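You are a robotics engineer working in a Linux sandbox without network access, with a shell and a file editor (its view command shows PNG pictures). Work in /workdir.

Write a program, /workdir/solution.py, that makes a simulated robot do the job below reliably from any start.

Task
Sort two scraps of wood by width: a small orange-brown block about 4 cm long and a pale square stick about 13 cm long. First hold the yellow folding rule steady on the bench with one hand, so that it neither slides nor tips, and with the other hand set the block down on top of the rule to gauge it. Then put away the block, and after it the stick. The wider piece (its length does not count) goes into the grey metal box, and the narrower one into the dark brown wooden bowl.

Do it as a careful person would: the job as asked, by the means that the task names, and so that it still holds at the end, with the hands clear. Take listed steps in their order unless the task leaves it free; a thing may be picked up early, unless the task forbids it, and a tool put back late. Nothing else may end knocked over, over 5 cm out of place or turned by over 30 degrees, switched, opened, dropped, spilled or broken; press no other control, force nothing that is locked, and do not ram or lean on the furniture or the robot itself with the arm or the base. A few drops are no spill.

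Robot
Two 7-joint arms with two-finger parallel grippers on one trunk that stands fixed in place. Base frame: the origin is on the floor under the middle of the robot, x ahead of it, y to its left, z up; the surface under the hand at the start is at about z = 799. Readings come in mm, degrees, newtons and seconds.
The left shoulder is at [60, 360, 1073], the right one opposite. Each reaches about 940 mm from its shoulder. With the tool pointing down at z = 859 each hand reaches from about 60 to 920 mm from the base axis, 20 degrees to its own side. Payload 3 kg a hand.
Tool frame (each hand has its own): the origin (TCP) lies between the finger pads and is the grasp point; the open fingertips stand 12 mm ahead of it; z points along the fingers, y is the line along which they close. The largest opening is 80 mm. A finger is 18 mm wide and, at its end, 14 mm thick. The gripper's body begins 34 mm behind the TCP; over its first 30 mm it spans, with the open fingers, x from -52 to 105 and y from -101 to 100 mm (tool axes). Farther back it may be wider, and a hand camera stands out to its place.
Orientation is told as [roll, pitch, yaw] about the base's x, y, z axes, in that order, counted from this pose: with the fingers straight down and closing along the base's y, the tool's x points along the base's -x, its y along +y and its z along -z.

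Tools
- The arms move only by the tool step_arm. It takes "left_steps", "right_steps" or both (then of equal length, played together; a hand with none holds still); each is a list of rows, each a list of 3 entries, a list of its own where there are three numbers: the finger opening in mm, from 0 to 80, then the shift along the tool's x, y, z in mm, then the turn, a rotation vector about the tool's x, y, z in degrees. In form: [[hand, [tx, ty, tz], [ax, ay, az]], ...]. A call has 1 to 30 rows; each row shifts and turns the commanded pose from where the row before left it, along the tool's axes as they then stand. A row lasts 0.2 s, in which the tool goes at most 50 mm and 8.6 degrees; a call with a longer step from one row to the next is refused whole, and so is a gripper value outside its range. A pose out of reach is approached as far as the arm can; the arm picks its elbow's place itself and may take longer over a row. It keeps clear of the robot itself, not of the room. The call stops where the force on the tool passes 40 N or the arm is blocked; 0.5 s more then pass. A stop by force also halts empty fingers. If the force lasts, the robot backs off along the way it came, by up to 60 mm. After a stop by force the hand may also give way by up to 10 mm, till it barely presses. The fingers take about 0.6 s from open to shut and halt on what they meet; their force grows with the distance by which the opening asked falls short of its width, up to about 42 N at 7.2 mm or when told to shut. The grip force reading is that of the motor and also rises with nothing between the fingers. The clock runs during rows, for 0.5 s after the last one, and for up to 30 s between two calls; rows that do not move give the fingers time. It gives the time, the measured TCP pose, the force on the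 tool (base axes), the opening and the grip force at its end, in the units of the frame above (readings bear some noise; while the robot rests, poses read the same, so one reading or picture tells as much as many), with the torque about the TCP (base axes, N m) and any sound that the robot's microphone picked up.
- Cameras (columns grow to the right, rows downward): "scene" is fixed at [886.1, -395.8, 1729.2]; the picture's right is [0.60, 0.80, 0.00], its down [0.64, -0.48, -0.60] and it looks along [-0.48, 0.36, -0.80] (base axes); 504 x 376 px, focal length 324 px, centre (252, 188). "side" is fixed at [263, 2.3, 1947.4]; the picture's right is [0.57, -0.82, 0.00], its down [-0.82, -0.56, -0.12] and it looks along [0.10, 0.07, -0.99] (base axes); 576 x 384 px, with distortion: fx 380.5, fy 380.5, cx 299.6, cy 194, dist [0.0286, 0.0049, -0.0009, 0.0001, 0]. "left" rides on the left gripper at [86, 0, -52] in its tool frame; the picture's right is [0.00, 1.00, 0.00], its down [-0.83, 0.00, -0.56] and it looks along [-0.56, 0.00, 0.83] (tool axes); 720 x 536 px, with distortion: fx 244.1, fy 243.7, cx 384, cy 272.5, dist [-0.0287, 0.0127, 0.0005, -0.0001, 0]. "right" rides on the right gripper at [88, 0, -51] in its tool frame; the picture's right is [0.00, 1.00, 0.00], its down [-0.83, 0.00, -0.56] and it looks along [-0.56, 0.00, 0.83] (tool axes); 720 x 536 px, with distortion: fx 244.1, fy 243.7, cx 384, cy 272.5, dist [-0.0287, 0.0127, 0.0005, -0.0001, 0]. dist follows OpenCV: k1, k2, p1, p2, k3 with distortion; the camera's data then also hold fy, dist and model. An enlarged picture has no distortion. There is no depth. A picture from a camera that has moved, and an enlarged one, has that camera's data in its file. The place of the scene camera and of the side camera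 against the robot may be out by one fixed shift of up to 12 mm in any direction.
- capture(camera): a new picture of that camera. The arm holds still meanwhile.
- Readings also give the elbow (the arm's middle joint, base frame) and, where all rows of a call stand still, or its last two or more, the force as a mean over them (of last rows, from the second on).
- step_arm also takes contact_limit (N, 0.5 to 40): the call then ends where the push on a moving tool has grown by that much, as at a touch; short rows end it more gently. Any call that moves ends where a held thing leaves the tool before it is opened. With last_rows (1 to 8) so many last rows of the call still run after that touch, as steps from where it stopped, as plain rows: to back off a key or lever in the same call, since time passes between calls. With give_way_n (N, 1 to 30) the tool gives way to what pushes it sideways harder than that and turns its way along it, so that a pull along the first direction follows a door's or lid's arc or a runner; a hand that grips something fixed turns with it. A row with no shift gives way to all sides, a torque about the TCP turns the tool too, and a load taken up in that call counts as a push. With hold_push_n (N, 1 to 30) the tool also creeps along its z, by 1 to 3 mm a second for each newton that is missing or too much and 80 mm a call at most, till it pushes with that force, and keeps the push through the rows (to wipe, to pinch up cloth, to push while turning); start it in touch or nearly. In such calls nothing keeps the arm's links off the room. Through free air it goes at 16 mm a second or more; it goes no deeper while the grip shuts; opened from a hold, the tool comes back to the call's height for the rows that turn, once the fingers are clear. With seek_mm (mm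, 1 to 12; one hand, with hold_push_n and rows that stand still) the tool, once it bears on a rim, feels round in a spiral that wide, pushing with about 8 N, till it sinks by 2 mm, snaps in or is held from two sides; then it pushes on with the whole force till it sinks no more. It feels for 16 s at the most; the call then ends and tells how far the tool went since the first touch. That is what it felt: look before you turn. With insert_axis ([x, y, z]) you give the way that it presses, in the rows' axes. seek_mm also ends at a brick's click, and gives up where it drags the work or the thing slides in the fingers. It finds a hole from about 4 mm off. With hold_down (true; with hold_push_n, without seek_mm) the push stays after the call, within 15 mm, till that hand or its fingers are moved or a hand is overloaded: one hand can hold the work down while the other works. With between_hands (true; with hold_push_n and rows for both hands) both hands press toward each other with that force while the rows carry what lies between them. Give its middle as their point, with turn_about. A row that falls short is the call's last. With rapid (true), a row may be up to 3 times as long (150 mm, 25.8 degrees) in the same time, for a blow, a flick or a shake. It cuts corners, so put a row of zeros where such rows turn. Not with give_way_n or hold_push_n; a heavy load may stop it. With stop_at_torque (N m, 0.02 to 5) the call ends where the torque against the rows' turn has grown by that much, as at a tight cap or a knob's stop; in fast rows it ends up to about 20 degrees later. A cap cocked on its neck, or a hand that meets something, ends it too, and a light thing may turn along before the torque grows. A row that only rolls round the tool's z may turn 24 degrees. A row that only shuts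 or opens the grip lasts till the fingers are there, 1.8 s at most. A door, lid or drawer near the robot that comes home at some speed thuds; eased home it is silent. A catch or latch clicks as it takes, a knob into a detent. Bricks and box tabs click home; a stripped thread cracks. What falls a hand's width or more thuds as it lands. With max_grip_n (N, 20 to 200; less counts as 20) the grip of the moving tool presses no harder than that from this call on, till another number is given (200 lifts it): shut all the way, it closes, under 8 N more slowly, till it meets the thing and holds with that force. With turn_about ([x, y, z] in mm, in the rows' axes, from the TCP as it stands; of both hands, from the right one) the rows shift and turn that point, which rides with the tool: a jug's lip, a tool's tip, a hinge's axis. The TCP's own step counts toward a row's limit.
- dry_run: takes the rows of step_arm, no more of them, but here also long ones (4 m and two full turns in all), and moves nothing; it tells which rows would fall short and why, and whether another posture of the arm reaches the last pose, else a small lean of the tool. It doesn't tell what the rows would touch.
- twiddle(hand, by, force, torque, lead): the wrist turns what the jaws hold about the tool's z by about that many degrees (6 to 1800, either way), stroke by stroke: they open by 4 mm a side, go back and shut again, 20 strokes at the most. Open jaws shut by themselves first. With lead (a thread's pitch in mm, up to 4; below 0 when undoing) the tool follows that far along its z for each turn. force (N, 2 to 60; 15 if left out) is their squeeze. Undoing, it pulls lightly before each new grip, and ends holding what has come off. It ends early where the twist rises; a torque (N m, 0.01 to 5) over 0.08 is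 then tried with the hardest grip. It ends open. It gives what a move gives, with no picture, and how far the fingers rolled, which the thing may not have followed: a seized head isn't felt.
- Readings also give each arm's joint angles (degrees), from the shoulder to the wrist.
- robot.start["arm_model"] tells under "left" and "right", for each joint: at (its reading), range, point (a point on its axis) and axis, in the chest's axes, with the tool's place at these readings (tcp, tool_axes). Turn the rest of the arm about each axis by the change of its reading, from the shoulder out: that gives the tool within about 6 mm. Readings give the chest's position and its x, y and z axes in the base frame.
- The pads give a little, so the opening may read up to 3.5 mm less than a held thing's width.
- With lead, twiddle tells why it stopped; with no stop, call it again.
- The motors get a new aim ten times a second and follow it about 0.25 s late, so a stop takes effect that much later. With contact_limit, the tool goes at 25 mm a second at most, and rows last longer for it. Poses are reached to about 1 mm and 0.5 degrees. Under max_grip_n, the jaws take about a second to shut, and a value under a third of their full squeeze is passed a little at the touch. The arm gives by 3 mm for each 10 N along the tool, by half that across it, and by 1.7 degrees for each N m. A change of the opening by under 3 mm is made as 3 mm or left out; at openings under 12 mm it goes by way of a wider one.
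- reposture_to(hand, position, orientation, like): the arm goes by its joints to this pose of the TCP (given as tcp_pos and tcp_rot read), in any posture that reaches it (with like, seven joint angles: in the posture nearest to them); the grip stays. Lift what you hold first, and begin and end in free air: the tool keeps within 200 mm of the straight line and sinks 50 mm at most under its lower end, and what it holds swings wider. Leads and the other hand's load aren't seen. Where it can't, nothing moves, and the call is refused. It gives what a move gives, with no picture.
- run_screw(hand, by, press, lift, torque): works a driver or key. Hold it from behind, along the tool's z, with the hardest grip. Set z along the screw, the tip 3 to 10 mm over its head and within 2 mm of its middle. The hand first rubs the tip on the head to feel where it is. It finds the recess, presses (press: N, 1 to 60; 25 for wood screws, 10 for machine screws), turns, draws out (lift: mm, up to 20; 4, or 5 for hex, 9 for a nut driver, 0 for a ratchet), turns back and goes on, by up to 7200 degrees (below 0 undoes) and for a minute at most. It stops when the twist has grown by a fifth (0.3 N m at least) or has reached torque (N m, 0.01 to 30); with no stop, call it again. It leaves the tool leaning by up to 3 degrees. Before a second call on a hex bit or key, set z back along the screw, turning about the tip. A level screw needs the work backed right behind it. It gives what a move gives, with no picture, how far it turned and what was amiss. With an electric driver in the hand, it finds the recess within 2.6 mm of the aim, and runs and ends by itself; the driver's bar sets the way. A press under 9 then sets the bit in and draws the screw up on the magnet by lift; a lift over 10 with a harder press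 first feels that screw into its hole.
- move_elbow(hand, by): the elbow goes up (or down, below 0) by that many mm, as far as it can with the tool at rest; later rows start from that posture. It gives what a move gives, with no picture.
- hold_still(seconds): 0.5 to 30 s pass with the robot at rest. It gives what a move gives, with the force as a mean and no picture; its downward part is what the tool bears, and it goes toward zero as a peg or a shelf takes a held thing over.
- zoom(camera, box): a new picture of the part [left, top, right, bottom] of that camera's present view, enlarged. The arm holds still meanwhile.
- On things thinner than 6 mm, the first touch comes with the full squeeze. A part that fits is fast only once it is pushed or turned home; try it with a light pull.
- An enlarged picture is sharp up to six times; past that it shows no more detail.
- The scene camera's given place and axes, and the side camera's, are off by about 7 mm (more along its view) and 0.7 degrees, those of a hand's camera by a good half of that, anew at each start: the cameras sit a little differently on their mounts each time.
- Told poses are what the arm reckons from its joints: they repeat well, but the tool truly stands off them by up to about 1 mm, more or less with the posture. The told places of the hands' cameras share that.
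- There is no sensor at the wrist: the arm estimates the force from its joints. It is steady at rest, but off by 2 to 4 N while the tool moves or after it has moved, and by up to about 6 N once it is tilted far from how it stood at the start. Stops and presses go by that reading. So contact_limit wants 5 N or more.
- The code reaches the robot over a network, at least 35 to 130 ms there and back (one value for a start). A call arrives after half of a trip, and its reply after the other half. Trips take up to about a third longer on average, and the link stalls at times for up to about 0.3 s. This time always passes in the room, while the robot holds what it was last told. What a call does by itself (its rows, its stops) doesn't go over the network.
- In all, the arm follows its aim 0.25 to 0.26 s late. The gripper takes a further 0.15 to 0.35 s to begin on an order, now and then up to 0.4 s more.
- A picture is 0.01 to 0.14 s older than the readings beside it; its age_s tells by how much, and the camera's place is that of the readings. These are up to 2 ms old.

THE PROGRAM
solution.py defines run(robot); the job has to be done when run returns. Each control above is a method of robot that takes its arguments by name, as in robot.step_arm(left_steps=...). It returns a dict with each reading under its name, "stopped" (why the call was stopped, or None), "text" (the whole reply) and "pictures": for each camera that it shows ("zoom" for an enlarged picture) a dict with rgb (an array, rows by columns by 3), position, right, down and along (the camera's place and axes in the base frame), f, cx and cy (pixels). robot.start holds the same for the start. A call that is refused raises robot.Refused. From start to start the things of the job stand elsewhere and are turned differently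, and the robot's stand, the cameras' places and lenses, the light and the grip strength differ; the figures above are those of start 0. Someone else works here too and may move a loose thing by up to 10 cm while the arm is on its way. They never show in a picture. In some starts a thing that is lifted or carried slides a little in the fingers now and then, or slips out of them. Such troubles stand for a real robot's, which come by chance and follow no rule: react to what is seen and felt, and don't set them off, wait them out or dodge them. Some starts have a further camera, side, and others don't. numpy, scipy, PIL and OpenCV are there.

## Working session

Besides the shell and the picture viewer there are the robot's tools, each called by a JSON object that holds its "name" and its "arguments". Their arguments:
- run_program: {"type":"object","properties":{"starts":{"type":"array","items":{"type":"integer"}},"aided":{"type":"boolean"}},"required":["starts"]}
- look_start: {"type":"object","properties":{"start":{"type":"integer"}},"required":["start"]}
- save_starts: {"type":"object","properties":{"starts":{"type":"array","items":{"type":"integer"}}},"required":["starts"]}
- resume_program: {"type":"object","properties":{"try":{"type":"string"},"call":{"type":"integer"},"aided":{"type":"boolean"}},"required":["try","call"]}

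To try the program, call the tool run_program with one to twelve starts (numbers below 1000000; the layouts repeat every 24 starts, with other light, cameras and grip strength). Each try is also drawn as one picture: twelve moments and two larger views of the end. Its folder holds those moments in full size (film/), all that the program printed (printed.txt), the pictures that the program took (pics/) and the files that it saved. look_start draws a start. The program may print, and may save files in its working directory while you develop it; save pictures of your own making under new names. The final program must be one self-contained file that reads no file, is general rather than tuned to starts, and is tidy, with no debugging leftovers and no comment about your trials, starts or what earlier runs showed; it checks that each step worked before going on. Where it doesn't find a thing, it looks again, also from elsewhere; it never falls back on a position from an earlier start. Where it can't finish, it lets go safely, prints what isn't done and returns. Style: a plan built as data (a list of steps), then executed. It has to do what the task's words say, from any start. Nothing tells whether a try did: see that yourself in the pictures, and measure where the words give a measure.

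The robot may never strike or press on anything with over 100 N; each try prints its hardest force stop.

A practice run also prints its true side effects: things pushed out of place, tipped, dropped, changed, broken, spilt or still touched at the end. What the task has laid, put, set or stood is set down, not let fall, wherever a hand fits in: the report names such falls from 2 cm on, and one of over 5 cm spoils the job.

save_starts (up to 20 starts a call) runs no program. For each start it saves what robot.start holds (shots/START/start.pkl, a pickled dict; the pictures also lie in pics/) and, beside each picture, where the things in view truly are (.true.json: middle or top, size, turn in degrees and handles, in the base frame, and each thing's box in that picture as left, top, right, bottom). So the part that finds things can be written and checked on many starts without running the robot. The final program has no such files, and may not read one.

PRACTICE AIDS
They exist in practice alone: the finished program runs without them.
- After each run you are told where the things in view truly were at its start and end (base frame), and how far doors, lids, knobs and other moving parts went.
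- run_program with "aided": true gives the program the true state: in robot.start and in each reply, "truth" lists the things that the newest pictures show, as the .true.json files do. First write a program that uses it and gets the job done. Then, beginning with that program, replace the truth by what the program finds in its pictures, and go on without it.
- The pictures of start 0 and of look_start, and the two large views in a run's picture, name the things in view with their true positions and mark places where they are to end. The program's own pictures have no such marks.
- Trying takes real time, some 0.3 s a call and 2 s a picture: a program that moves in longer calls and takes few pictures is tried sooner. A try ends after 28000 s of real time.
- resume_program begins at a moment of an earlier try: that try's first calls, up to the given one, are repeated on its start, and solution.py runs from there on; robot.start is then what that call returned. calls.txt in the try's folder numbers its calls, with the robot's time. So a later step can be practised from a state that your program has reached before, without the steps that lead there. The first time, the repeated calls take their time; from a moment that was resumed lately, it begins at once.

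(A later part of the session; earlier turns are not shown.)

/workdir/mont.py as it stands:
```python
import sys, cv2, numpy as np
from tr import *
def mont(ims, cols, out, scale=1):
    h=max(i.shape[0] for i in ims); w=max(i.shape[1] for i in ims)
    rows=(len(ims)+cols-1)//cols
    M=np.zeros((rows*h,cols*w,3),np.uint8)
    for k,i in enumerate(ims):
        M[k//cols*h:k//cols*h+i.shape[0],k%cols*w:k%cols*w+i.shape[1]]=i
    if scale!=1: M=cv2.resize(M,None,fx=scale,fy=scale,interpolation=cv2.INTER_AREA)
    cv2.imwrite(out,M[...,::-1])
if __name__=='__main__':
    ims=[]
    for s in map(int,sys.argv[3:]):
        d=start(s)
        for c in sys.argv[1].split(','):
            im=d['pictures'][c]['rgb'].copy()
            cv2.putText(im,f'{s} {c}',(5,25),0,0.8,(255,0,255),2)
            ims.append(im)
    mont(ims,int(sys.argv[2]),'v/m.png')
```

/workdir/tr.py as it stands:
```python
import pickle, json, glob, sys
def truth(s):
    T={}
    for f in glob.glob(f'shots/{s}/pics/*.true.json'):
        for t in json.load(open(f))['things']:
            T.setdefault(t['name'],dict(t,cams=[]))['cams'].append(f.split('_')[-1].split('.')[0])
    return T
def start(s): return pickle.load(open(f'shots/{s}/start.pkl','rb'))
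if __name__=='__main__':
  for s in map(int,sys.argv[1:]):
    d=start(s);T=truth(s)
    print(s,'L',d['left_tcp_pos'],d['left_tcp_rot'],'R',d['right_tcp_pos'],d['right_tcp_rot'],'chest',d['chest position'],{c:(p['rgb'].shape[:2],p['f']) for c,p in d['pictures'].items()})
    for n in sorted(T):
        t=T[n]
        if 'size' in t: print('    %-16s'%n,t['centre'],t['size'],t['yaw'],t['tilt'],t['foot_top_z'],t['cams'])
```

{"name": "run_program", "arguments": {"starts": [1,2,3,4,5,6,7,8,9,10,11,13], "aided": true}}

```text
start 1: the program ran to its end; ended at 118 s after 87 calls; force stops 0; side effects: none; picture: runs/004_start1/film.png
truly, at the start (base frame, mm): folding rule middle [513.0, -70.0, 816.0], turned -110.0 degrees; wood offcut middle [616.0, 179.0, 811.0], turned 90.0 degrees; offcut tray middle [401.0, 239.0, 829.0], turned -109.0 degrees; ash pen blank middle [671.0, -161.0, 809.0], turned 0.0 degrees; walnut bowl middle [461.0, -328.0, 830.0], turned 118.0 degrees; meter power button middle [696.0, -298.0, 821.0], slid to -0.0 (shut 0.0, open 2.0); moisture meter middle [737.0, -296.0, 810.0], turned 3.0 degrees; tailstock lock lever middle [913.0, 73.0, 1028.0], turned to -0.0 degrees (shut 0.0, open 80.0); oil bottle cap middle [912.0, -196.0, 952.0], turned -87.0 degrees; skew scraper middle [708.0, 359.0, 816.0], turned 91.0 degrees; oak bowl middle [765.0, -429.0, 827.0], turned -87.0 degrees; felt buffer middle [804.0, -147.0, 823.0], turned -87.0 degrees; dovetail scraper middle [775.0, 323.0, 816.0], turned 94.0 degrees; tailstock quill middle [1004.0, 124.0, 1177.0], slid to 0.0 (shut 0.0, open 75.0); finishing oil bottle middle [912.0, -196.0, 878.0], turned -87.0 degrees; oil cup middle [877.0, -283.0, 821.0],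 turned -87.0 degrees
truly, at the end (base frame, mm): folding rule middle [512.0, -70.0, 816.0], turned -110.0 degrees; wood offcut middle [401.0, 239.0, 815.0], turned 161.0 degrees; offcut tray middle [401.0, 239.0, 829.0], turned -109.0 degrees; ash pen blank middle [461.0, -328.0, 840.0], turned 5.0 degrees; walnut bowl middle [461.0, -328.0, 830.0], turned 118.0 degrees; meter power button middle [696.0, -298.0, 821.0], slid to -0.0 (shut 0.0, open 2.0); skew scraper middle [708.0, 359.0, 816.0], turned 91.0 degrees; moisture meter middle [737.0, -296.0, 810.0], turned 3.0 degrees; paint brush middle [608.0, -559.0, 805.0], turned -85.0 degrees
truly, parts that move: meter power button slides from 0 (shut) to 2 (open) mm: -0 at the start, -0 to -0 on the way, -0 at the end; tailstock lock lever turns from 0 (shut) to 80 (open) degrees: -0 at the start, -0 to -0 on the way, -0 at the end; tailstock quill slides from 0 (shut) to 75 (open) mm: 0 at the start, 0 to 0 on the way, 0 at the end; banjo lock lever turns from 0 (shut) to 70 (open) degrees: -0 at the start, -0 to -0 on the way, -0 at the end; tailstock slides from 0 (shut) to 380 (open) mm: 0 at the start, 0 to 0 on the way, 0 at the end; cherry faceplate screw turns from 0 (shut) to 180 (open) degrees: 0 at the start, 0 to 0 on the way, 0 at the end
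  0.4 -0.1  0.2] 0.8
[-0.4  0.1  0.   0.4 -0.1  0.2] 0.7
on rule Thing(name='block', xy=array([540.,   5.]), yaw=70.0, size=(42.0, 28.0, 24.0), foot=833.0) Thing(name='rule', xy=array([512., -70.]), yaw=-110.0, size=(235.0, 17.0, 34.0), foot=799.0)
width 27.2
   [stop] call 57 stopped in row 10 (left hand): touch
touch True [-0.3  0.2  3.9  0.1  0.   0.2] 1.4 body over rim 4.5
Thing(name='block', xy=array([401., 239.]), yaw=161.0, size=(42.0, 28.0, 24.0), foot=803.0)
Thing(name='block', xy=array([401., 239.]), yaw=161.0, size=(42.0, 28.0, 24.0), foot=803.0)
grasp stick 0.2 [ 671. -161.  816.    0.    0.    0.]
touch False [ 0.4  0.5  0.4  0.2 -0.3  0.2]
width 19.5
   [stop] call 80 stopped in row 22 (right hand): touch
touch True [ 0.5 -0.5 31.2  0.1 -0.3  0.1] 0.7 body over rim 20.200000000000045
Thing(name='stick', xy=array([ 461., -328.]), yaw=5.0, size=(130.0, 20.0, 20.0), foot=830.0)
Thing(name='stick', xy=array([ 461., -328.]), yaw=5.0, size=(130.0, 20.0, 20.0), foot=830.0)
END

start 2: the program ran to its end; ended at 118 s after 80 calls; force stops 0; side effects: none; picture: runs/004_start2/film.png
truly, at the start (base frame, mm): folding rule middle [491.0, -187.0, 822.0], turned 83.0 degrees; wood offcut middle [732.0, 23.0, 817.0], turned 60.0 degrees; offcut tray middle [384.0, 489.0, 835.0], turned 108.0 degrees; ash pen blank middle [661.0, -181.0, 815.0], turned 87.0 degrees; walnut bowl middle [414.0, -497.0, 836.0], turned -15.0 degrees; tailstock lock lever middle [923.0, -21.0, 1034.0], turned to -0.0 degrees (shut 0.0, open 80.0); skew scraper middle [728.0, 272.0, 823.0], turned 89.0 degrees; dovetail scraper middle [794.0, 234.0, 823.0], turned 92.0 degrees; pencil middle [826.0, 4.0, 809.0], turned 87.0 degrees; tailstock middle [1022.0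, -2.0, 1060.0], slid to 0.0 (shut 0.0, open 380.0); meter power button middle [691.0, -384.0, 828.0], slid to -0.0 (shut 0.0, open 2.0); banjo lock lever middle [870.0, 446.0, 944.0], turned to -0.0 degrees (shut 0.0, open 70.0); moisture meter middle [733.0, -383.0, 816.0], turned 1.0 degrees
truly, at the end (base frame, mm): folding rule middle [491.0, -187.0, 822.0], turned 83.0 degrees; wood offcut middle [384.0, 489.0, 821.0], turned -162.0 degrees; offcut tray middle [384.0, 489.0, 835.0], turned 108.0 degrees; ash pen blank middle [413.0, -497.0, 847.0], turned -21.0 degrees; walnut bowl middle [414.0, -497.0, 836.0], turned -15.0 degrees; meter power button middle [691.0, -384.0, 828.0], slid to -0.0 (shut 0.0, open 2.0); skew scraper middle [728.0, 272.0, 823.0], turned 89.0 degrees; moisture meter middle [733.0, -383.0, 816.0], turned 1.0 degrees
truly, parts that move: tailstock lock lever turns from 0 (shut) to 80 (open) degrees: -0 at the start, -0 to -0 on the way, -0 at the end; tailstock slides from 0 (shut) to 380 (open) mm: 0 at the start, 0 to 0 on the way, 0 at the end; meter power button slides from 0 (shut) to 2 (open) mm: -0 at the start, -0 to -0 on the way, -0 at the end; banjo lock lever turns from 0 (shut) to 70 (open) degrees: -0 at the start, -0 to -0 on the way, -0 at the end; cherry faceplate screw turns from 0 (shut) to 180 (open) degrees: 0 at the start, 0 to 0 on the way, 0 at the end
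0.  -0.1 -0.1  0.1  0.2 -0.2] 0.7
on rule Thing(name='block', xy=array([ 501., -108.]), yaw=83.0, size=(42.0, 28.0, 24.0), foot=839.0) Thing(name='rule', xy=array([ 491., -187.]), yaw=83.0, size=(235.0, 17.0, 34.0), foot=805.0)
width 27.3
   [stop] call 50 stopped in row 11 (left hand): touch
touch True [ 0.4 -0.1  4.4  0.2  0.2  0.1] 0.9 body over rim 4.7999999999999545
Thing(name='block', xy=array([384., 489.]), yaw=-162.0, size=(42.0, 28.0, 24.0), foot=809.0)
Thing(name='block', xy=array([384., 489.]), yaw=-162.0, size=(42.0, 28.0, 24.0), foot=809.0)
grasp stick 0.9 [ 661. -181.  822.    0.    0.   87.]
touch False [ 0.3 -0.1 -0.5  0.1  0.2 -0.1]
width 19.5
   [stop] call 73 stopped in row 21 (right hand): touch
touch True [-0.1 -0.2 32.1 -0.2  0.  -0.1] 1.4 body over rim 20.700000000000045
Thing(name='stick', xy=array([ 413., -497.]), yaw=-21.0, size=(130.0, 20.0, 20.0), foot=836.0)
Thing(name='stick', xy=array([ 413., -497.]), yaw=-21.0, size=(130.0, 20.0, 20.0), foot=836.0)
END

start 3: the program ran to its end; ended at 120 s after 85 calls; force stops 0; side effects: none; picture: runs/004_start3/film.png
truly, at the start (base frame, mm): folding rule middle [477.0, 108.0, 818.0], turned -33.0 degrees; wood offcut middle [652.0, 180.0, 813.0], turned 38.0 degrees; offcut tray middle [438.0, 575.0, 831.0], turned -162.0 degrees; ash pen blank middle [615.0, -115.0, 811.0], turned -14.0 degrees; walnut bowl middle [513.0, -338.0, 832.0], turned 56.0 degrees; skew scraper middle [751.0, 313.0, 819.0], turned 91.0 degrees; tailstock lock lever middle [952.0, 24.0, 1030.0], turned to -0.0 degrees (shut 0.0, open 80.0); oil bottle cap middle [948.0, -245.0, 955.0], turned -87.0 degrees; banjo lock lever middle [888.0, 490.0, 940.0], turned to -0.0 degrees (shut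 0.0, open 70.0); meter power button middle [730.0, -344.0, 824.0], slid to -0.0 (shut 0.0, open 2.0); felt buffer middle [840.0, -194.0, 825.0], turned -87.0 degrees; moisture meter middle [771.0, -343.0, 812.0], turned 3.0 degrees; dovetail scraper middle [817.0, 276.0, 819.0], turned 94.0 degrees; tool rest lock handle middle [964.0, 503.0, 1063.0], turned to -0.0 degrees (shut 0.0, open 50.0); tool rest middle [943.0, 573.0, 1149.0], turned to -0.0 degrees (shut 0.0, open -100.0); tool rest stem middle [950.0, 551.0, 1072.0], slid to -0.0 (shut 0.0, open 35.0)
truly, at the end (base frame, mm): folding rule middle [478.0, 108.0, 818.0], turned -33.0 degrees; wood offcut middle [438.0, 574.0, 817.0], turned 18.0 degrees; offcut tray middle [438.0, 575.0, 831.0], turned -162.0 degrees; ash pen blank middle [513.0, -338.0, 843.0], turned 3.0 degrees; walnut bowl middle [513.0, -338.0, 832.0], turned 56.0 degrees; meter power button middle [730.0, -344.0, 824.0], slid to -0.0 (shut 0.0, open 2.0); skew scraper middle [751.0, 313.0, 819.0], turned 91.0 degrees
truly, parts that move: tailstock lock lever turns from 0 (shut) to 80 (open) degrees: -0 at the start, -0 to -0 on the way, -0 at the end; banjo lock lever turns from 0 (shut) to 70 (open) degrees: -0 at the start, -0 to -0 on the way, -0 at the end; meter power button slides from 0 (shut) to 2 (open) mm: -0 at the start, -0 to -0 on the way, -0 at the end; tool rest lock handle turns from 0 (shut) to 50 (open) degrees: -0 at the start, -0 to -0 on the way, -0 at the end; tool rest turns from 0 (shut) to -100 (open) degrees: -0 at the start, -0 to -0 on the way, -0 at the end; tool rest stem slides from 0 (shut) to 35 (open) mm: -0 at the start, -0 to -0 on the way, -0 at the end; tailstock slides from 0 (shut) to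 380 (open) mm: 0 at the start, 0 to 0 on the way, 0 at the end
 [-0.2 -0.6  3.6  0.3 -0.2 -0.2] 0.1
[-0.1 -0.5  3.6 -0.2  0.  -0.2] 0.3
on rule Thing(name='block', xy=array([410., 150.]), yaw=-33.0, size=(42.0, 28.0, 24.0), foot=835.0) Thing(name='rule', xy=array([477., 108.]), yaw=-33.0, size=(235.0, 17.0, 34.0), foot=801.0)
width 26.9
   [stop] call 54 stopped in row 11 (left hand): touch
touch True [-0.3 -1.3  3.9  0.   0.4  0.1] 0.7 body over rim 3.5
Thing(name='block', xy=array([438., 574.]), yaw=18.0, size=(42.0, 28.0, 24.0), foot=805.0)
Thing(name='block', xy=array([438., 574.]), yaw=18.0, size=(42.0, 28.0, 24.0), foot=805.0)
grasp stick 0.8 [ 615. -115.  818.    0.    0.  -14.]
touch False [ 0.3  0.   0.2 -0.3  0.1 -0.2]
width 19.3
   [stop] call 78 stopped in row 20 (right hand): touch
touch True [ 0.6 -0.4 32.3  0.1 -0.1 -0.1] 0.8 body over rim 21.5
Thing(name='stick', xy=array([ 513., -338.]), yaw=3.0, size=(130.0, 20.0, 20.0), foot=833.0)
Thing(name='stick', xy=array([ 513., -338.]), yaw=3.0, size=(130.0, 20.0, 20.0), foot=833.0)
END

start 4: the program ran to its end; ended at 114 s after 84 calls; force stops 0; side effects: none; picture: runs/004_start4/film.png
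truly, at the start (base frame, mm): folding rule middle [421.0, 20.0, 819.0], turned -120.0 degrees; wood offcut middle [613.0, 227.0, 814.0], turned 23.0 degrees; offcut tray middle [444.0, 382.0, 832.0], turned 38.0 degrees; ash pen blank middle [588.0, -191.0, 812.0], turned 38.0 degrees; walnut bowl middle [365.0, -299.0, 833.0], turned -174.0 degrees; oil bottle cap middle [876.0, -374.0, 955.0], turned -96.0 degrees; tailstock lock lever middle [922.0, -109.0, 1031.0], turned to -0.0 degrees (shut 0.0, open 80.0); felt buffer middle [778.0, -308.0, 826.0], turned -96.0 degrees; meter power button middle [645.0, -439.0, 825.0], slid to -0.0 (shut 0.0, open 2.0); skew scraper middle [767.0, 207.0, 820.0], turned 82.0 degrees; finishing oil bottle middle [876.0, -374.0, 881.0], turned -96.0 degrees; moisture meter middle [687.0, -443.0, 813.0], turned -6.0 degrees; dovetail scraper middle [827.0, 161.0, 819.0], turned 85.0 degrees; oil cup middle [827.0, -454.0, 825.0], turned -96.0 degrees; pencil middle [829.0, -72.0, 806.0], turned 80.0 degrees; tailstock middle [1023.0, -103.0, 1057.0], slid to 0.0 (shut 0.0, open 380.0)
truly, at the end (base frame, mm): folding rule middle [421.0, 19.0, 819.0], turned -120.0 degrees; wood offcut middle [443.0, 384.0, 818.0], turned -52.0 degrees; offcut tray middle [444.0, 382.0, 832.0], turned 38.0 degrees; ash pen blank middle [365.0, -299.0, 844.0], turned 10.0 degrees; walnut bowl middle [365.0, -299.0, 833.0], turned -174.0 degrees; meter power button middle [645.0, -439.0, 825.0], slid to -0.0 (shut 0.0, open 2.0); moisture meter middle [687.0, -443.0, 813.0], turned -6.0 degrees
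truly, parts that move: tailstock lock lever turns from 0 (shut) to 80 (open) degrees: -0 at the start, -0 to -0 on the way, -0 at the end; meter power button slides from 0 (shut) to 2 (open) mm: -0 at the start, -0 to -0 on the way, -0 at the end; tailstock slides from 0 (shut) to 380 (open) mm: 0 at the start, 0 to 0 on the way, 0 at the end; banjo lock lever turns from 0 (shut) to 70 (open) degrees: -0 at the start, -0 to -0 on the way, -0 at the end
3
[ 0.4  0.3  0.5 -0.2 -0.2 -0.1] 1.7
on rule Thing(name='block', xy=array([462.,  90.]), yaw=-120.0, size=(42.0, 28.0, 24.0), foot=836.0) Thing(name='rule', xy=array([422.,  20.]), yaw=-120.0, size=(235.0, 17.0, 34.0), foot=802.0)
width 27.0
   [stop] call 55 stopped in row 10 (left hand): touch
touch True [ 0.   0.   4.2  0.2 -0.4 -0.2] 3.2 body over rim 3.6000000000000227
Thing(name='block', xy=array([443., 384.]), yaw=-52.0, size=(42.0, 28.0, 24.0), foot=806.0)
Thing(name='block', xy=array([443., 384.]), yaw=-52.0, size=(42.0, 28.0, 24.0), foot=806.0)
grasp stick 0.1 [ 588. -191.  819.    0.    0.   38.]
touch False [ 0.3 -0.6  0.2  0.1 -0.1  0.3]
width 19.4
   [stop] call 77 stopped in row 19 (right hand): touch
touch True [ 0.2 -0.1 31.9 -0.1  0.   0.1] 0.0 body over rim 21.399999999999977
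Thing(name='stick', xy=array([ 365., -299.]), yaw=11.0, size=(130.0, 20.0, 20.0), foot=834.0)
Thing(name='stick', xy=array([ 365., -299.]), yaw=10.0, size=(130.0, 20.0, 20.0), foot=834.0)
END

start 5: the program ran to its end; ended at 124 s after 86 calls; force stops 0; side effects: none; picture: runs/004_start5/film.png
truly, at the start (base frame, mm): folding rule middle [445.0, -128.0, 826.0], turned 140.0 degrees; wood offcut middle [694.0, 226.0, 821.0], turned -159.0 degrees; offcut tray middle [583.0, 391.0, 839.0], turned 78.0 degrees; ash pen blank middle [631.0, -293.0, 819.0], turned -106.0 degrees; walnut bowl middle [458.0, -456.0, 840.0], turned 36.0 degrees; skew scraper middle [825.0, 206.0, 826.0], turned 84.0 degrees; dovetail scraper middle [887.0, 163.0, 826.0], turned 87.0 degrees; meter power button middle [733.0, -445.0, 831.0], slid to -0.0 (shut 0.0, open 2.0); banjo lock lever middle [981.0, 368.0, 948.0], turned to -0.0 degrees (shut 0.0, open 70.0); moisture meter middle [775.0, -447.0, 820.0], turned -4.0 degrees; tool rest lock handle middle [1057.0, 373.0, 1071.0], turned to -0.0 degrees (shut 0.0, open 50.0)
truly, at the end (base frame, mm): folding rule middle [445.0, -127.0, 826.0], turned 140.0 degrees; wood offcut middle [672.0, 387.0, 825.0], turned 167.0 degrees; offcut tray middle [671.0, 388.0, 839.0], turned 77.0 degrees; ash pen blank middle [458.0, -456.0, 850.0], turned 166.0 degrees; walnut bowl middle [458.0, -456.0, 840.0], turned 36.0 degrees; meter power button middle [733.0, -445.0, 831.0], slid to -0.0 (shut 0.0, open 2.0)
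truly, parts that move: meter power button slides from 0 (shut) to 2 (open) mm: -0 at the start, -0 to -0 on the way, -0 at the end; banjo lock lever turns from 0 (shut) to 70 (open) degrees: -0 at the start, -0 to -0 on the way, -0 at the end; tool rest lock handle turns from 0 (shut) to 50 (open) degrees: -0 at the start, -0 to -0 on the way, -0 at the end; tailstock lock lever turns from 0 (shut) to 80 (open) degrees: -0 at the start, -0 to -0 on the way, -0 at the end; main switch turns from 0 (shut) to 90 (open) degrees: 90 at the start, 90 to 90 on the way, 90 at the end; speed dial turns from 0 (shut) to 270 (open) degrees: 60 at the start, 60 to 60 on the way, 60 at the end
] 2.8
[ 0.3 -0.5  0.8  0.2 -0.3  0. ] 2.9
on rule Thing(name='block', xy=array([384., -79.]), yaw=140.0, size=(42.0, 28.0, 24.0), foot=843.0) Thing(name='rule', xy=array([ 445., -128.]), yaw=140.0, size=(235.0, 17.0, 34.0), foot=809.0)
width 27.1
   [stop] call 55 stopped in row 12 (left hand): touch
touch True [0.7 0.1 4.  0.2 0.  0.2] 2.8 body over rim 4.399999999999977
Thing(name='block', xy=array([672., 387.]), yaw=167.0, size=(42.0, 28.0, 24.0), foot=813.0)
Thing(name='block', xy=array([672., 387.]), yaw=167.0, size=(42.0, 28.0, 24.0), foot=813.0)
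grasp stick 0.8 [ 631. -293.  826.    0.    0.   74.]
touch False [-0.6  0.3 -0.5  0.3  0.1 -0. ]
width 19.1
   [stop] call 79 stopped in row 21 (right hand): touch
touch True [-0.5  0.1 31.7 -0.1 -0.1 -0.1] -0.2 body over rim 20.100000000000023
Thing(name='stick', xy=array([ 458., -456.]), yaw=167.0, size=(130.0, 20.0, 20.0), foot=840.0)
Thing(name='stick', xy=array([ 458., -456.]), yaw=166.0, size=(130.0, 20.0, 20.0), foot=840.0)
END

start 6: the program ran to its end; ended at 120 s after 83 calls; force stops 0; side effects: none; picture: runs/004_start6/film.png
truly, at the start (base frame, mm): folding rule middle [431.0, 35.0, 816.0], turned 71.0 degrees; wood offcut middle [603.0, 508.0, 811.0], turned 147.0 degrees; offcut tray middle [415.0, 392.0, 829.0], turned 137.0 degrees; ash pen blank middle [779.0, -187.0, 809.0], turned -86.0 degrees; walnut bowl middle [529.0, -302.0, 830.0], turned -11.0 degrees; skew scraper middle [757.0, 296.0, 817.0], turned 92.0 degrees; banjo lock lever middle [891.0, 476.0, 938.0], turned to -0.0 degrees (shut 0.0, open 70.0); meter power button middle [750.0, -361.0, 822.0], slid to -0.0 (shut 0.0, open 2.0); dovetail scraper middle [824.0, 261.0, 817.0], turned 95.0 degrees; tool rest stem middle [951.0, 539.0, 1070.0], slid to -0.0 (shut 0.0, open 35.0); tool rest lock handle middle [965.0, 492.0, 1061.0], turned to -0.0 degrees (shut 0.0, open 50.0); moisture meter middle [792.0, -358.0, 810.0], turned 4.0 degrees; tool rest middle [943.0, 560.0, 1147.0], turned to -0.0 degrees (shut 0.0, open -100.0); felt buffer middle [857.0, -209.0, 823.0], turned -86.0 degrees; oil bottle cap middle [966.0, -256.0, 953.0], turned -86.0 degrees; tailstock lock lever middle [965.0, 12.0, 1028.0], turned to -0.0 degrees (shut 0.0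, open 80.0)
truly, at the end (base frame, mm): folding rule middle [430.0, 35.0, 816.0], turned 71.0 degrees; wood offcut middle [415.0, 391.0, 815.0], turned 137.0 degrees; offcut tray middle [415.0, 392.0, 829.0], turned 137.0 degrees; ash pen blank middle [529.0, -301.0, 841.0], turned -173.0 degrees; walnut bowl middle [529.0, -302.0, 830.0], turned -10.0 degrees; meter power button middle [750.0, -361.0, 822.0], slid to -0.0 (shut 0.0, open 2.0); skew scraper middle [757.0, 296.0, 817.0], turned 92.0 degrees
truly, parts that move: banjo lock lever turns from 0 (shut) to 70 (open) degrees: -0 at the start, -0 to -0 on the way, -0 at the end; meter power button slides from 0 (shut) to 2 (open) mm: -0 at the start, -0 to -0 on the way, -0 at the end; tool rest stem slides from 0 (shut) to 35 (open) mm: -0 at the start, -0 to -0 on the way, -0 at the end; tool rest lock handle turns from 0 (shut) to 50 (open) degrees: -0 at the start, -0 to -0 on the way, -0 at the end; tool rest turns from 0 (shut) to -100 (open) degrees: -0 at the start, -0 to -0 on the way, -0 at the end; tailstock lock lever turns from 0 (shut) to 80 (open) degrees: -0 at the start, -0 to -0 on the way, -0 at the end; speed dial turns from 0 (shut) to 270 (open) degrees: 60 at the start, 60 to 60 on the way, 60 at the end; main switch turns from 0 (shut) to 90 (open) degrees: 90 at the start, 90 to 90 on the way, 90 at the end
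 -0.1 -0.1] 0.5
[-0.1  0.  -0.3  0.  -0.1 -0.1] 0.5
on rule Thing(name='block', xy=array([457., 110.]), yaw=71.0, size=(42.0, 28.0, 24.0), foot=833.0) Thing(name='rule', xy=array([430.,  35.]), yaw=71.0, size=(235.0, 17.0, 34.0), foot=799.0)
width 27.3
   [stop] call 54 stopped in row 12 (left hand): touch
touch True [-0.4 -0.1  3.9 -0.3  0.1  0. ] 0.3 body over rim 3.8999999999999773
Thing(name='block', xy=array([415., 391.]), yaw=137.0, size=(42.0, 28.0, 24.0), foot=803.0)
Thing(name='block', xy=array([415., 391.]), yaw=137.0, size=(42.0, 28.0, 24.0), foot=803.0)
grasp stick 1.2 [ 779. -187.  816.    0.    0.   94.]
touch False [-0.1  0.  -0.3  0.   0.   0. ]
width 19.5
   [stop] call 76 stopped in row 21 (right hand): touch
touch True [-0.2  0.7 31.5  0.1  0.  -0. ] 2.8 body over rim 20.0
Thing(name='stick', xy=array([ 529., -301.]), yaw=-173.0, size=(130.0, 20.0, 20.0), foot=831.0)
Thing(name='stick', xy=array([ 529., -301.]), yaw=-173.0, size=(130.0, 20.0, 20.0), foot=831.0)
END

start 7: the program ran to its end; ended at 115 s after 86 calls; force stops 0; side effects: none; picture: runs/004_start7/film.png
truly, at the start (base frame, mm): folding rule middle [463.0, -53.0, 824.0], turned 161.0 degrees; wood offcut middle [660.0, -34.0, 819.0], turned 1.0 degrees; offcut tray middle [591.0, 246.0, 837.0], turned -128.0 degrees; ash pen blank middle [660.0, -253.0, 817.0], turned -3.0 degrees; walnut bowl middle [547.0, -449.0, 838.0], turned 96.0 degrees; skew scraper middle [808.0, 325.0, 825.0], turned 90.0 degrees
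truly, at the end (base frame, mm): folding rule middle [463.0, -53.0, 824.0], turned 161.0 degrees; wood offcut middle [591.0, 245.0, 823.0], turned -38.0 degrees; offcut tray middle [591.0, 246.0, 837.0], turned -128.0 degrees; ash pen blank middle [547.0, -449.0, 849.0], turned -10.0 degrees; walnut bowl middle [547.0, -449.0, 838.0], turned 96.0 degrees
truly, parts that move: meter power button slides from 0 (shut) to 2 (open) mm: -0 at the start, -0 to -0 on the way, -0 at the end; tailstock lock lever turns from 0 (shut) to 80 (open) degrees: -0 at the start, -0 to -0 on the way, -0 at the end
2  0.1 -0.1] 0.4
[ 0.3  0.  -0.2  0.2  0.1 -0.1] 0.2
on rule Thing(name='block', xy=array([388., -27.]), yaw=-19.0, size=(42.0, 28.0, 24.0), foot=841.0) Thing(name='rule', xy=array([463., -53.]), yaw=161.0, size=(235.0, 17.0, 34.0), foot=807.0)
width 27.2
   [stop] call 55 stopped in row 12 (left hand): touch
touch True [ 0.  -0.1  3.8  0.   0.1  0. ] 2.0 body over rim 4.0
Thing(name='block', xy=array([591., 245.]), yaw=-38.0, size=(42.0, 28.0, 24.0), foot=811.0)
Thing(name='block', xy=array([591., 245.]), yaw=-38.0, size=(42.0, 28.0, 24.0), foot=811.0)
grasp stick 0.1 [ 660. -253.  824.    0.    0.   -3.]
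touch False [ 0.2 -0.5 -0.3 -0.1  0.  -0.4]
width 19.4
   [stop] call 79 stopped in row 20 (right hand): touch
touch True [ 0.2  0.  31.9  0.1 -0.1 -0. ] 1.0 body over rim 20.700000000000045
Thing(name='stick', xy=array([ 547., -449.]), yaw=-10.0, size=(130.0, 20.0, 20.0), foot=839.0)
Thing(name='stick', xy=array([ 547., -449.]), yaw=-10.0, size=(130.0, 20.0, 20.0), foot=839.0)
END

start 8: the program ran to its end; ended at 122 s after 83 calls; force stops 0; side effects: none; picture: runs/004_start8/film.png
truly, at the start (base frame, mm): folding rule middle [353.0, 194.0, 814.0], turned 91.0 degrees; wood offcut middle [648.0, 56.0, 809.0], turned 50.0 degrees; offcut tray middle [376.0, 537.0, 827.0], turned -109.0 degrees; ash pen blank middle [718.0, -204.0, 807.0], turned -112.0 degrees; walnut bowl middle [444.0, -485.0, 828.0], turned -59.0 degrees; meter power button middle [705.0, -355.0, 820.0], slid to -0.0 (shut 0.0, open 2.0); moisture meter middle [746.0, -355.0, 808.0], turned 1.0 degrees; skew scraper middle [746.0, 301.0, 815.0], turned 89.0 degrees; felt buffer middle [820.0, -209.0, 821.0], turned -89.0 degrees; oil bottle cap middle [925.0, -262.0, 951.0], turned -89.0 degrees
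truly, at the end (base frame, mm): folding rule middle [353.0, 195.0, 814.0], turned 91.0 degrees; wood offcut middle [375.0, 537.0, 813.0], turned 161.0 degrees; offcut tray middle [376.0, 537.0, 827.0], turned -109.0 degrees; ash pen blank middle [444.0, -485.0, 838.0], turned 162.0 degrees; walnut bowl middle [444.0, -485.0, 828.0], turned -58.0 degrees; meter power button middle [705.0, -355.0, 820.0], slid to -0.0 (shut 0.0, open 2.0); skew scraper middle [746.0, 301.0, 815.0], turned 89.0 degrees; moisture meter middle [746.0, -355.0, 808.0], turned 1.0 degrees
truly, parts that move: meter power button slides from 0 (shut) to 2 (open) mm: -0 at the start, -0 to -0 on the way, -0 at the end; tailstock lock lever turns from 0 (shut) to 80 (open) degrees: -0 at the start, -0 to -0 on the way, -0 at the end; tailstock slides from 0 (shut) to 380 (open) mm: 0 at the start, 0 to 0 on the way, 0 at the end; cherry faceplate screw turns from 0 (shut) to 180 (open) degrees: 0 at the start, 0 to 0 on the way, 0 at the end
.5
[-0.6  0.1  0.1  0.  -0.2  0.2] 1.6
on rule Thing(name='block', xy=array([351., 273.]), yaw=91.0, size=(42.0, 28.0, 24.0), foot=831.0) Thing(name='rule', xy=array([353., 194.]), yaw=91.0, size=(235.0, 17.0, 34.0), foot=797.0)
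width 27.4
   [stop] call 54 stopped in row 10 (left hand): touch
touch True [-0.2 -0.1  4.  -0.2  0.   0. ] 0.4 body over rim 4.2999999999999545
Thing(name='block', xy=array([375., 537.]), yaw=161.0, size=(42.0, 28.0, 24.0), foot=801.0)
Thing(name='block', xy=array([375., 537.]), yaw=161.0, size=(42.0, 28.0, 24.0), foot=801.0)
grasp stick 0.6 [ 718. -204.  814.    0.    0.   68.]
touch False [ 0.   0.  -0.1  0.  -0.2  0.2]
width 19.4
   [stop] call 76 stopped in row 22 (right hand): touch
touch True [ 0.1 -0.2 31.4 -0.2  0.  -0.5] -0.6 body over rim 20.200000000000045
Thing(name='stick', xy=array([ 444., -485.]), yaw=161.0, size=(130.0, 20.0, 20.0), foot=828.0)
Thing(name='stick', xy=array([ 444., -485.]), yaw=162.0, size=(130.0, 20.0, 20.0), foot=828.0)
END

start 9: the program ran to its end; ended at 117 s after 85 calls; force stops 0; side effects: none; picture: runs/004_start9/film.png
truly, at the start (base frame, mm): folding rule middle [430.0, -130.0, 819.0], turned -67.0 degrees; wood offcut middle [686.0, 323.0, 814.0], turned 8.0 degrees; offcut tray middle [430.0, 462.0, 832.0], turned -145.0 degrees; ash pen blank middle [697.0, -245.0, 812.0], turned 158.0 degrees; walnut bowl middle [536.0, -455.0, 833.0], turned -92.0 degrees; meter power button middle [776.0, -355.0, 824.0], slid to -0.0 (shut 0.0, open 2.0); skew scraper middle [784.0, 303.0, 819.0], turned 92.0 degrees; moisture meter middle [817.0, -352.0, 813.0], turned 4.0 degrees
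truly, at the end (base frame, mm): folding rule middle [429.0, -131.0, 819.0], turned -67.0 degrees; wood offcut middle [431.0, 462.0, 818.0], turned 35.0 degrees; offcut tray middle [430.0, 462.0, 832.0], turned -145.0 degrees; ash pen blank middle [536.0, -455.0, 844.0], turned 169.0 degrees; walnut bowl middle [536.0, -455.0, 833.0], turned -92.0 degrees
truly, parts that move: meter power button slides from 0 (shut) to 2 (open) mm: -0 at the start, -0 to -0 on the way, -0 at the end; banjo lock lever turns from 0 (shut) to 70 (open) degrees: -0 at the start, -0 to -0 on the way, -0 at the end; tailstock lock lever turns from 0 (shut) to 80 (open) degrees: -0 at the start, -0 to -0 on the way, -0 at the end; tool rest banjo slides from 0 (shut) to 85 (open) mm: 0 at the start, 0 to 0 on the way, 0 at the end; tool rest turns from 0 (shut) to -100 (open) degrees: -0 at the start, -0 to -0 on the way, -0 at the end
3  0. ] 0.8
on rule Thing(name='block', xy=array([399., -57.]), yaw=-67.0, size=(42.0, 28.0, 24.0), foot=836.0) Thing(name='rule', xy=array([ 429., -131.]), yaw=-67.0, size=(235.0, 17.0, 34.0), foot=802.0)
width 27.1
   [stop] call 53 stopped in row 14 (left hand): touch
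   [stop] call 54 stopped in row 4 (left hand): touch
touch True [ 0.5 -0.2 11.4 -0.1  0.2 -0.2] 0.2 body over rim 11.0
Thing(name='block', xy=array([431., 462.]), yaw=35.0, size=(42.0, 28.0, 24.0), foot=806.0)
Thing(name='block', xy=array([431., 462.]), yaw=35.0, size=(42.0, 28.0, 24.0), foot=806.0)
grasp stick 0.6 [ 697. -245.  819.    0.    0.  -22.]
touch False [ 0.2 -0.1 -0.6 -0.2 -0.1 -0.1]
width 19.3
   [stop] call 78 stopped in row 20 (right hand): touch
touch True [ 0.3 -0.1 32.2  0.1 -0.1  0.1] 1.0 body over rim 22.0
Thing(name='stick', xy=array([ 536., -455.]), yaw=169.0, size=(130.0, 20.0, 20.0), foot=834.0)
Thing(name='stick', xy=array([ 536., -455.]), yaw=169.0, size=(130.0, 20.0, 20.0), foot=833.0)
END

start 10: the program ran to its end; ended at 118 s after 85 calls; force stops 0; side effects: none; picture: runs/004_start10/film.png
truly, at the start (base frame, mm): folding rule middle [434.0, 121.0, 808.0], turned 46.0 degrees; wood offcut middle [572.0, 123.0, 803.0], turned 33.0 degrees; offcut tray middle [394.0, 420.0, 821.0], turned 155.0 degrees; ash pen blank middle [689.0, -148.0, 801.0], turned 79.0 degrees; walnut bowl middle [422.0, -243.0, 822.0], turned 79.0 degrees; oil bottle cap middle [903.0, -256.0, 944.0], turned -89.0 degrees; skew scraper middle [719.0, 305.0, 808.0], turned 89.0 degrees; meter power button middle [684.0, -351.0, 814.0], slid to -0.0 (shut 0.0, open 2.0); moisture meter middle [725.0, -350.0, 802.0], turned 1.0 degrees; felt buffer middle [797.0, -204.0, 815.0], turned -89.0 degrees; dovetail scraper middle [785.0, 267.0, 808.0], turned 92.0 degrees; finishing oil bottle middle [903.0, -256.0, 870.0], turned -89.0 degrees; tailstock lock lever middle [914.0, 12.0, 1020.0], turned to -0.0 degrees (shut 0.0,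 open 80.0); oil cup middle [865.0, -342.0, 813.0], turned -89.0 degrees; tailstock handwheel middle [1009.0, -52.0, 1171.0], turned to 0.0 degrees (shut 0.0, open 9000.0); oak bowl middle [749.0, -485.0, 819.0], turned -89.0 degrees
truly, at the end (base frame, mm): folding rule middle [434.0, 121.0, 808.0], turned 46.0 degrees; wood offcut middle [394.0, 420.0, 807.0], turned -25.0 degrees; offcut tray middle [394.0, 420.0, 821.0], turned 155.0 degrees; ash pen blank middle [422.0, -243.0, 832.0], turned 15.0 degrees; walnut bowl middle [422.0, -243.0, 822.0], turned 80.0 degrees; meter power button middle [684.0, -351.0, 814.0], slid to -0.0 (shut 0.0, open 2.0); skew scraper middle [719.0, 305.0, 808.0], turned 89.0 degrees; moisture meter middle [725.0, -350.0, 802.0], turned 1.0 degrees
truly, parts that move: meter power button slides from 0 (shut) to 2 (open) mm: -0 at the start, -0 to -0 on the way, -0 at the end; tailstock lock lever turns from 0 (shut) to 80 (open) degrees: -0 at the start, -0 to -0 on the way, -0 at the end; tailstock handwheel turns from 0 (shut) to 9000 (open) degrees: 0 at the start, 0 to 0 on the way, 0 at the end; banjo lock lever turns from 0 (shut) to 70 (open) degrees: -0 at the start, -0 to -0 on the way, -0 at the end; cherry faceplate screw turns from 0 (shut) to 180 (open) degrees: 0 at the start, 0 to 0 on the way, 0 at the end; tailstock slides from 0 (shut) to 380 (open) mm: 0 at the start, 0 to 0 on the way, 0 at the end
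  0.2] 2.0
[-0.3  0.  -0.1  0.  -0.4  0.2] 1.0
on rule Thing(name='block', xy=array([489., 179.]), yaw=-134.0, size=(42.0, 28.0, 24.0), foot=825.0) Thing(name='rule', xy=array([434., 121.]), yaw=46.0, size=(235.0, 17.0, 34.0), foot=791.0)
width 27.0
   [stop] call 54 stopped in row 10 (left hand): touch
touch True [0.4 0.  4.2 0.  0.4 0.1] 0.3 body over rim 4.600000000000023
Thing(name='block', xy=array([394., 420.]), yaw=-25.0, size=(42.0, 28.0, 24.0), foot=795.0)
Thing(name='block', xy=array([394., 420.]), yaw=-25.0, size=(42.0, 28.0, 24.0), foot=795.0)
grasp stick 0.7 [ 689. -148.  808.    0.    0.   79.]
touch False [-0.4  0.2  0.2  0.1 -0.1  0.1]
width 19.2
   [stop] call 78 stopped in row 21 (right hand): touch
touch True [ 0.   0.4 31.3  0.  -0.3 -0.4] 0.8 body over rim 20.600000000000023
Thing(name='stick', xy=array([ 422., -243.]), yaw=18.0, size=(130.0, 20.0, 20.0), foot=822.0)
Thing(name='stick', xy=array([ 422., -243.]), yaw=15.0, size=(130.0, 20.0, 20.0), foot=821.0)
END

start 11: the program ran to its end; ended at 120 s after 84 calls; force stops 0; side effects: none; picture: runs/004_start11/film.png
truly, at the start (base frame, mm): folding rule middle [415.0, -153.0, 808.0], turned 57.0 degrees; wood offcut middle [600.0, -109.0, 803.0], turned 65.0 degrees; offcut tray middle [429.0, 158.0, 821.0], turned -83.0 degrees; ash pen blank middle [568.0, -398.0, 801.0], turned -122.0 degrees; walnut bowl middle [417.0, -375.0, 822.0], turned 94.0 degrees; meter power button middle [673.0, -441.0, 814.0], slid to -0.0 (shut 0.0, open 2.0); moisture meter middle [715.0, -443.0, 802.0], turned -2.0 degrees; oak bowl middle [731.0, -578.0, 819.0], turned -92.0 degrees; oil bottle cap middle [898.0, -358.0, 944.0], turned -92.0 degrees; paint brush middle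 [562.0, -693.0, 797.0], turned -90.0 degrees
truly, at the end (base frame, mm): folding rule middle [415.0, -153.0, 808.0], turned 57.0 degrees; wood offcut middle [430.0, 158.0, 807.0], turned 97.0 degrees; offcut tray middle [429.0, 158.0, 821.0], turned -83.0 degrees; ash pen blank middle [420.0, -376.0, 832.0], turned -176.0 degrees; walnut bowl middle [418.0, -375.0, 822.0], turned 94.0 degrees; meter power button middle [673.0, -441.0, 814.0], slid to -0.0 (shut 0.0, open 2.0); moisture meter middle [715.0, -443.0, 802.0], turned -2.0 degrees
truly, parts that move: meter power button slides from 0 (shut) to 2 (open) mm: -0 at the start, -0 to -0 on the way, -0 at the end; tailstock lock lever turns from 0 (shut) to 80 (open) degrees: -0 at the start, -0 to -0 on the way, -0 at the end; banjo lock lever turns from 0 (shut) to 70 (open) degrees: -0 at the start, -0 to -0 on the way, -0 at the end; tailstock slides from 0 (shut) to 380 (open) mm: 0 at the start, 0 to 0 on the way, 0 at the end
t=795.0)
Thing(name='block', xy=array([430., 158.]), yaw=97.0, size=(42.0, 28.0, 24.0), foot=795.0)
grasp stick 46.0 [ 575.9 -385.3  814.     7.     0.    58. ]
touch False [-0.3 -0.1 -0.2  0.  -0.2 -0.1]
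width 19.6
   [truth] call 76 t=108.8 bowl moved [417.0, -375.0, 822.0] 94.0 -> [413.0, -375.0, 826.0] 93.0 tilt 8 [401.5, 310.5, 1080.9] [417.0, -374.9, 859.1]
   [truth] call 77 t=112.1 bowl moved [413.0, -375.0, 826.0] 93.0 -> [411.0, -375.0, 827.0] 93.0 tilt 11 [401.5, 310.5, 1080.9] [417.6, -374.5, 851.8]
   [stop] call 77 stopped in row 13 (right hand): touch
touch True [ 0.6  0.5 37.2 -0.1 -0.2 -0.4] -1.1 body over rim 32.799999999999955
Thing(name='stick', xy=array([ 402., -374.]), yaw=177.0, size=(130.0, 20.0, 20.0), foot=825.0)
   [truth] call 79 t=113.6 bowl moved [411.0, -375.0, 827.0] 93.0 -> [418.0, -375.0, 822.0] 94.0 tilt 0 [401.5, 310.5, 1080.9] [417.6, -374.5, 851.7]
Thing(name='stick', xy=array([ 420., -376.]), yaw=-176.0, size=(130.0, 20.0, 20.0), foot=818.0)
END

start 13: the program ran to its end; ended at 114 s after 86 calls; force stops 0; side effects: none; picture: runs/004_start13/film.png
truly, at the start (base frame, mm): folding rule middle [369.0, -45.0, 818.0], turned 107.0 degrees; wood offcut middle [612.0, 95.0, 813.0], turned 2.0 degrees; offcut tray middle [560.0, 257.0, 831.0], turned -19.0 degrees; ash pen blank middle [672.0, -189.0, 811.0], turned -24.0 degrees; walnut bowl middle [432.0, -301.0, 832.0], turned -173.0 degrees; oil bottle cap middle [868.0, -380.0, 954.0], turned -96.0 degrees; meter power button middle [639.0, -448.0, 823.0], slid to -0.0 (shut 0.0, open 2.0); felt buffer middle [769.0, -315.0, 825.0], turned -96.0 degrees; moisture meter middle [680.0, -452.0, 812.0], turned -6.0 degrees; skew scraper middle [753.0, 199.0, 818.0], turned 82.0 degrees; tailstock lock lever middle [911.0, -115.0, 1030.0], turned to -0.0 degrees (shut 0.0, open 80.0); finishing oil bottle middle [868.0, -380.0, 880.0], turned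 -96.0 degrees; dovetail scraper middle [813.0, 154.0, 818.0], turned 85.0 degrees; oil cup middle [820.0, -461.0, 823.0], turned -96.0 degrees; tailstock handwheel middle [998.0, -190.0, 1181.0], turned to 0.0 degrees (shut 0.0, open 9000.0); oak bowl middle [687.0, -588.0, 829.0], turned -96.0 degrees
truly, at the end (base frame, mm): folding rule middle [369.0, -45.0, 818.0], turned 107.0 degrees; wood offcut middle [559.0, 256.0, 817.0], turned -19.0 degrees; offcut tray middle [560.0, 257.0, 831.0], turned -19.0 degrees; ash pen blank middle [433.0, -301.0, 842.0], turned 9.0 degrees; walnut bowl middle [432.0, -301.0, 832.0], turned -173.0 degrees; meter power button middle [639.0, -448.0, 823.0], slid to -0.0 (shut 0.0, open 2.0); moisture meter middle [680.0, -452.0, 812.0], turned -6.0 degrees
truly, parts that move: meter power button slides from 0 (shut) to 2 (open) mm: -0 at the start, -0 to -0 on the way, -0 at the end; tailstock lock lever turns from 0 (shut) to 80 (open) degrees: -0 at the start, -0 to -0 on the way, -0 at the end; tailstock handwheel turns from 0 (shut) to 9000 (open) degrees: 0 at the start, 0 to 0 on the way, 0 at the end; banjo lock lever turns from 0 (shut) to 70 (open) degrees: -0 at the start, -0 to -0 on the way, -0 at the end; tailstock slides from 0 (shut) to 380 (open) mm: 0 at the start, 0 to 0 on the way, 0 at the end
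.   0.4  0. ] 1.2
[-0.3  0.3  1.3  0.   0.4  0. ] 1.1
on rule Thing(name='block', xy=array([344.,  31.]), yaw=-73.0, size=(42.0, 28.0, 24.0), foot=835.0) Thing(name='rule', xy=array([369., -45.]), yaw=107.0, size=(235.0, 17.0, 34.0), foot=801.0)
width 27.0
   [stop] call 57 stopped in row 10 (left hand): touch
touch True [-0.3  0.2  4.2  0.   0.  -0.1] -0.4 body over rim 3.6000000000000227
Thing(name='block', xy=array([559., 256.]), yaw=-19.0, size=(42.0, 28.0, 24.0), foot=805.0)
Thing(name='block', xy=array([559., 256.]), yaw=-19.0, size=(42.0, 28.0, 24.0), foot=805.0)
grasp stick 0.9 [ 672. -189.  818.    0.    0.  -24.]
touch False [-0.3 -0.3  0.3 -0.2 -0.1  0.2]
width 19.4
   [stop] call 79 stopped in row 20 (right hand): touch
touch True [ 0.4 -0.3 31.8 -0.1  0.  -0.1] -1.2 body over rim 21.0
Thing(name='stick', xy=array([ 433., -301.]), yaw=9.0, size=(130.0, 20.0, 20.0), foot=833.0)
Thing(name='stick', xy=array([ 433., -301.]), yaw=9.0, size=(130.0, 20.0, 20.0), foot=832.0)
END
```

```bash
cd /workdir; grep -h "truth\]\|\[text\]" runs/004_*/printed.txt | cut -c1-220 | head -20; grep "^stance\|^grasp block" runs/004_*/printed.txt | cut -c10-150; cat > inhand.py <<'E'
import pickle,sys,numpy as np
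from scipy.spatial.transform import Rotation as Rot
R0=np.diag([-1.,1,-1])
for d in sys.argv[1:]:
    L=pickle.load(open(d+'/log.pkl','rb')); last={}
    for e in L:
        st=e['state']
        for h in('left','right'):
            for n in('block','stick'):
                if n not in e['truth']: continue
                t=e['truth'][n]; R=Rot.from_euler('xyz',st[h+'_tcp_rot'],degrees=True).as_matrix()@R0
                o=R.T@(np.array(t['centre'])-st[h+'_tcp_pos'])
                if st[h+'_finger_force']>10 and 10<st[h+'_width']<50 and np.linalg.norm(o)<50:
                    if (h,n) in last and np.linalg.norm(o-last[h,n])>2: print(d,e['n'],st['clock'],n,'slid',last[h,n].round(1),o.round(1),t['tilt'],st[h+'_finger_force'],st[h+'_width'])
                    last[h,n]=o
                else: last.pop((h,n),None)
E
python3 inhand.py runs/00[34]_*
```

```text
   [truth] call 76 t=108.8 bowl moved [417.0, -375.0, 822.0] 94.0 -> [413.0, -375.0, 826.0] 93.0 tilt 8 [401.5, 310.5, 1080.9] [417.0, -374.9, 859.1]
   [truth] call 77 t=112.1 bowl moved [413.0, -375.0, 826.0] 93.0 -> [411.0, -375.0, 827.0] 93.0 tilt 11 [401.5, 310.5, 1080.9] [417.6, -374.5, 851.8]
   [truth] call 79 t=113.6 bowl moved [411.0, -375.0, 827.0] 93.0 -> [418.0, -375.0, 822.0] 94.0 tilt 0 [401.5, 310.5, 1080.9] [417.6, -374.5, 851.7]
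   [truth] call 8 t=8.4 box moved [583.0, 391.0, 839.0] 78.0 -> [671.0, 388.0, 839.0] 77.0 tilt 0 [693.2, 225.3, 909.9] [399.5, -310.0, 1089.4]
start1/printed.txt:grasp block 1.0 [616. 179. 820.   0.   0. -90.]
start1/printed.txt:stance 0 28.9 [ 480. -160.  831.    0.    0.   70.] [ 540.    5.  854.    0.    0. -110.] 175 71 True
start10/printed.txt:grasp block 1.8 [572. 123. 812.   0.   0.  33.]
start10/printed.txt:stance 0 4.6 [368.  52. 815.   0. -15.  46.] [ 489.  178.  846.    0.    0. -134.] 206 82 True
start11/printed.txt:grasp block 1.0 [ 600. -109.  812.    0.    0. -115.]
start11/printed.txt:stance 0 28.8 [ 363. -233.  823.    0.    0.   57.] [ 458.  -86.  846.    0.    0. -123.] 175 71 True
start13/printed.txt:grasp block 25.3 [612.  95. 828.   7.   0.   2.]
start13/printed.txt:stance 0 28.6 [ 397. -136.  833.    0.    0.  107.] [346.  31. 862.   0.   0. -73.] 175 71 True
start2/printed.txt:grasp block 1.6 [ 732.   23.  826.    0.    0. -120.]
start2/printed.txt:stance 0 3.7 [ 479. -282.  829.    0.  -15.   83.] [ 501. -108.  860.    0.    0.  -97.] 206 82 True
start3/printed.txt:grasp block 1.6 [652. 180. 822.   0.   0.  38.]
start3/printed.txt:stance 0 4.4 [557.  56. 825.   0. -15. 147.] [410. 151. 857.   0.   0. -33.] 207 82 True
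start4/printed.txt:grasp block 0.7 [613. 227. 823.   0.   0.  23.]
start4/printed.txt:stance 0 3.7 [373. -63. 826.   0. -15.  60.] [ 461.   89.  857.    0.    0. -120.] 206 82 True
start5/printed.txt:grasp block 23.6 [694. 226. 836.   7.   0.  21.]
start5/printed.txt:stance 0 6.2 [ 518. -189.  833.    0.  -15.  140.] [384. -77. 870.   0.   0. -40.] 196 82 True
start6/printed.txt:grasp block 0.4 [603. 508. 820.   0.   0. -33.]
start6/printed.txt:stance 0 3.5 [400. -55. 823.   0. -15.  71.] [ 457.  110.  854.    0.    0. -109.] 206 82 True
start7/printed.txt:grasp block 0.6 [660. -34. 828.   0.   0.   1.]
start7/printed.txt:stance 0 10.7 [553. -84. 831.   0.  30. -19.] [388. -27. 861.   0.   0. -19.] 196 49 True
start8/printed.txt:grasp block 2.0 [ 648.   56.  818.    0.    0. -130.]
start8/printed.txt:stance 0 3.4 [355.  99. 821.   0. -15.  91.] [352. 273. 852.   0.   0. -89.] 206 82 True
start9/printed.txt:grasp block 0.1 [686. 323. 823.   0.   0.   8.]
start9/printed.txt:stance 0 3.9 [ 467. -218.  826.    0.  -15.  113.] [399. -57. 857.   0.   0. -67.] 206 82 True
runs/003_start0 77 114.4 stick slid [-0.4 -0.3  7.8] [ 0.4  0.6 12.5] 0 42.1 19.0
runs/004_start3 16 17.1 block slid [ 0.1 -0.   9.6] [-1.   0.2 13.7] 0 43.1 26.9
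runs/004_start9 17 17.8 block slid [-0.1  0.1  8.8] [-0.3 -0.3 11.1] 0 37.8 27.4
runs/004_start9 46 56.4 block slid [-0.1  0.7 13.6] [-0.1  0.1 18.2] 0 38.2 26.8
runs/004_start9 51 71.8 block slid [-0.2  0.1 18.1] [ 0. -0. 21.] 0 37.7 26.8
```

```bash
cd /workdir; cat > mrun.py <<'E'
import sys,glob,cv2,os
from mont import mont
d=sys.argv[1]; cols=int(sys.argv[2]); sc=float(sys.argv[3]); sel=sys.argv[4:]
fs=sorted(f for f in glob.glob(d+'/pics/*.png') if not os.path.basename(f).startswith('000'))
if sel: fs=[f for f in sorted(glob.glob(d+'/pics/*.png')) if str(int(os.path.basename(f).split('_')[0])) in sel]
ims=[]
for f in fs:
    im=cv2.imread(f)[...,::-1].copy(); cv2.putText(im,os.path.basename(f)[:-4],(5,im.shape[0]-10),0,1.2,(255,0,255),3); ims.append(im)
mont(ims,cols,'v/m.png',sc)
E
python3 mrun.py runs/004_start3 5 0.5
```

```text
(no output)
```

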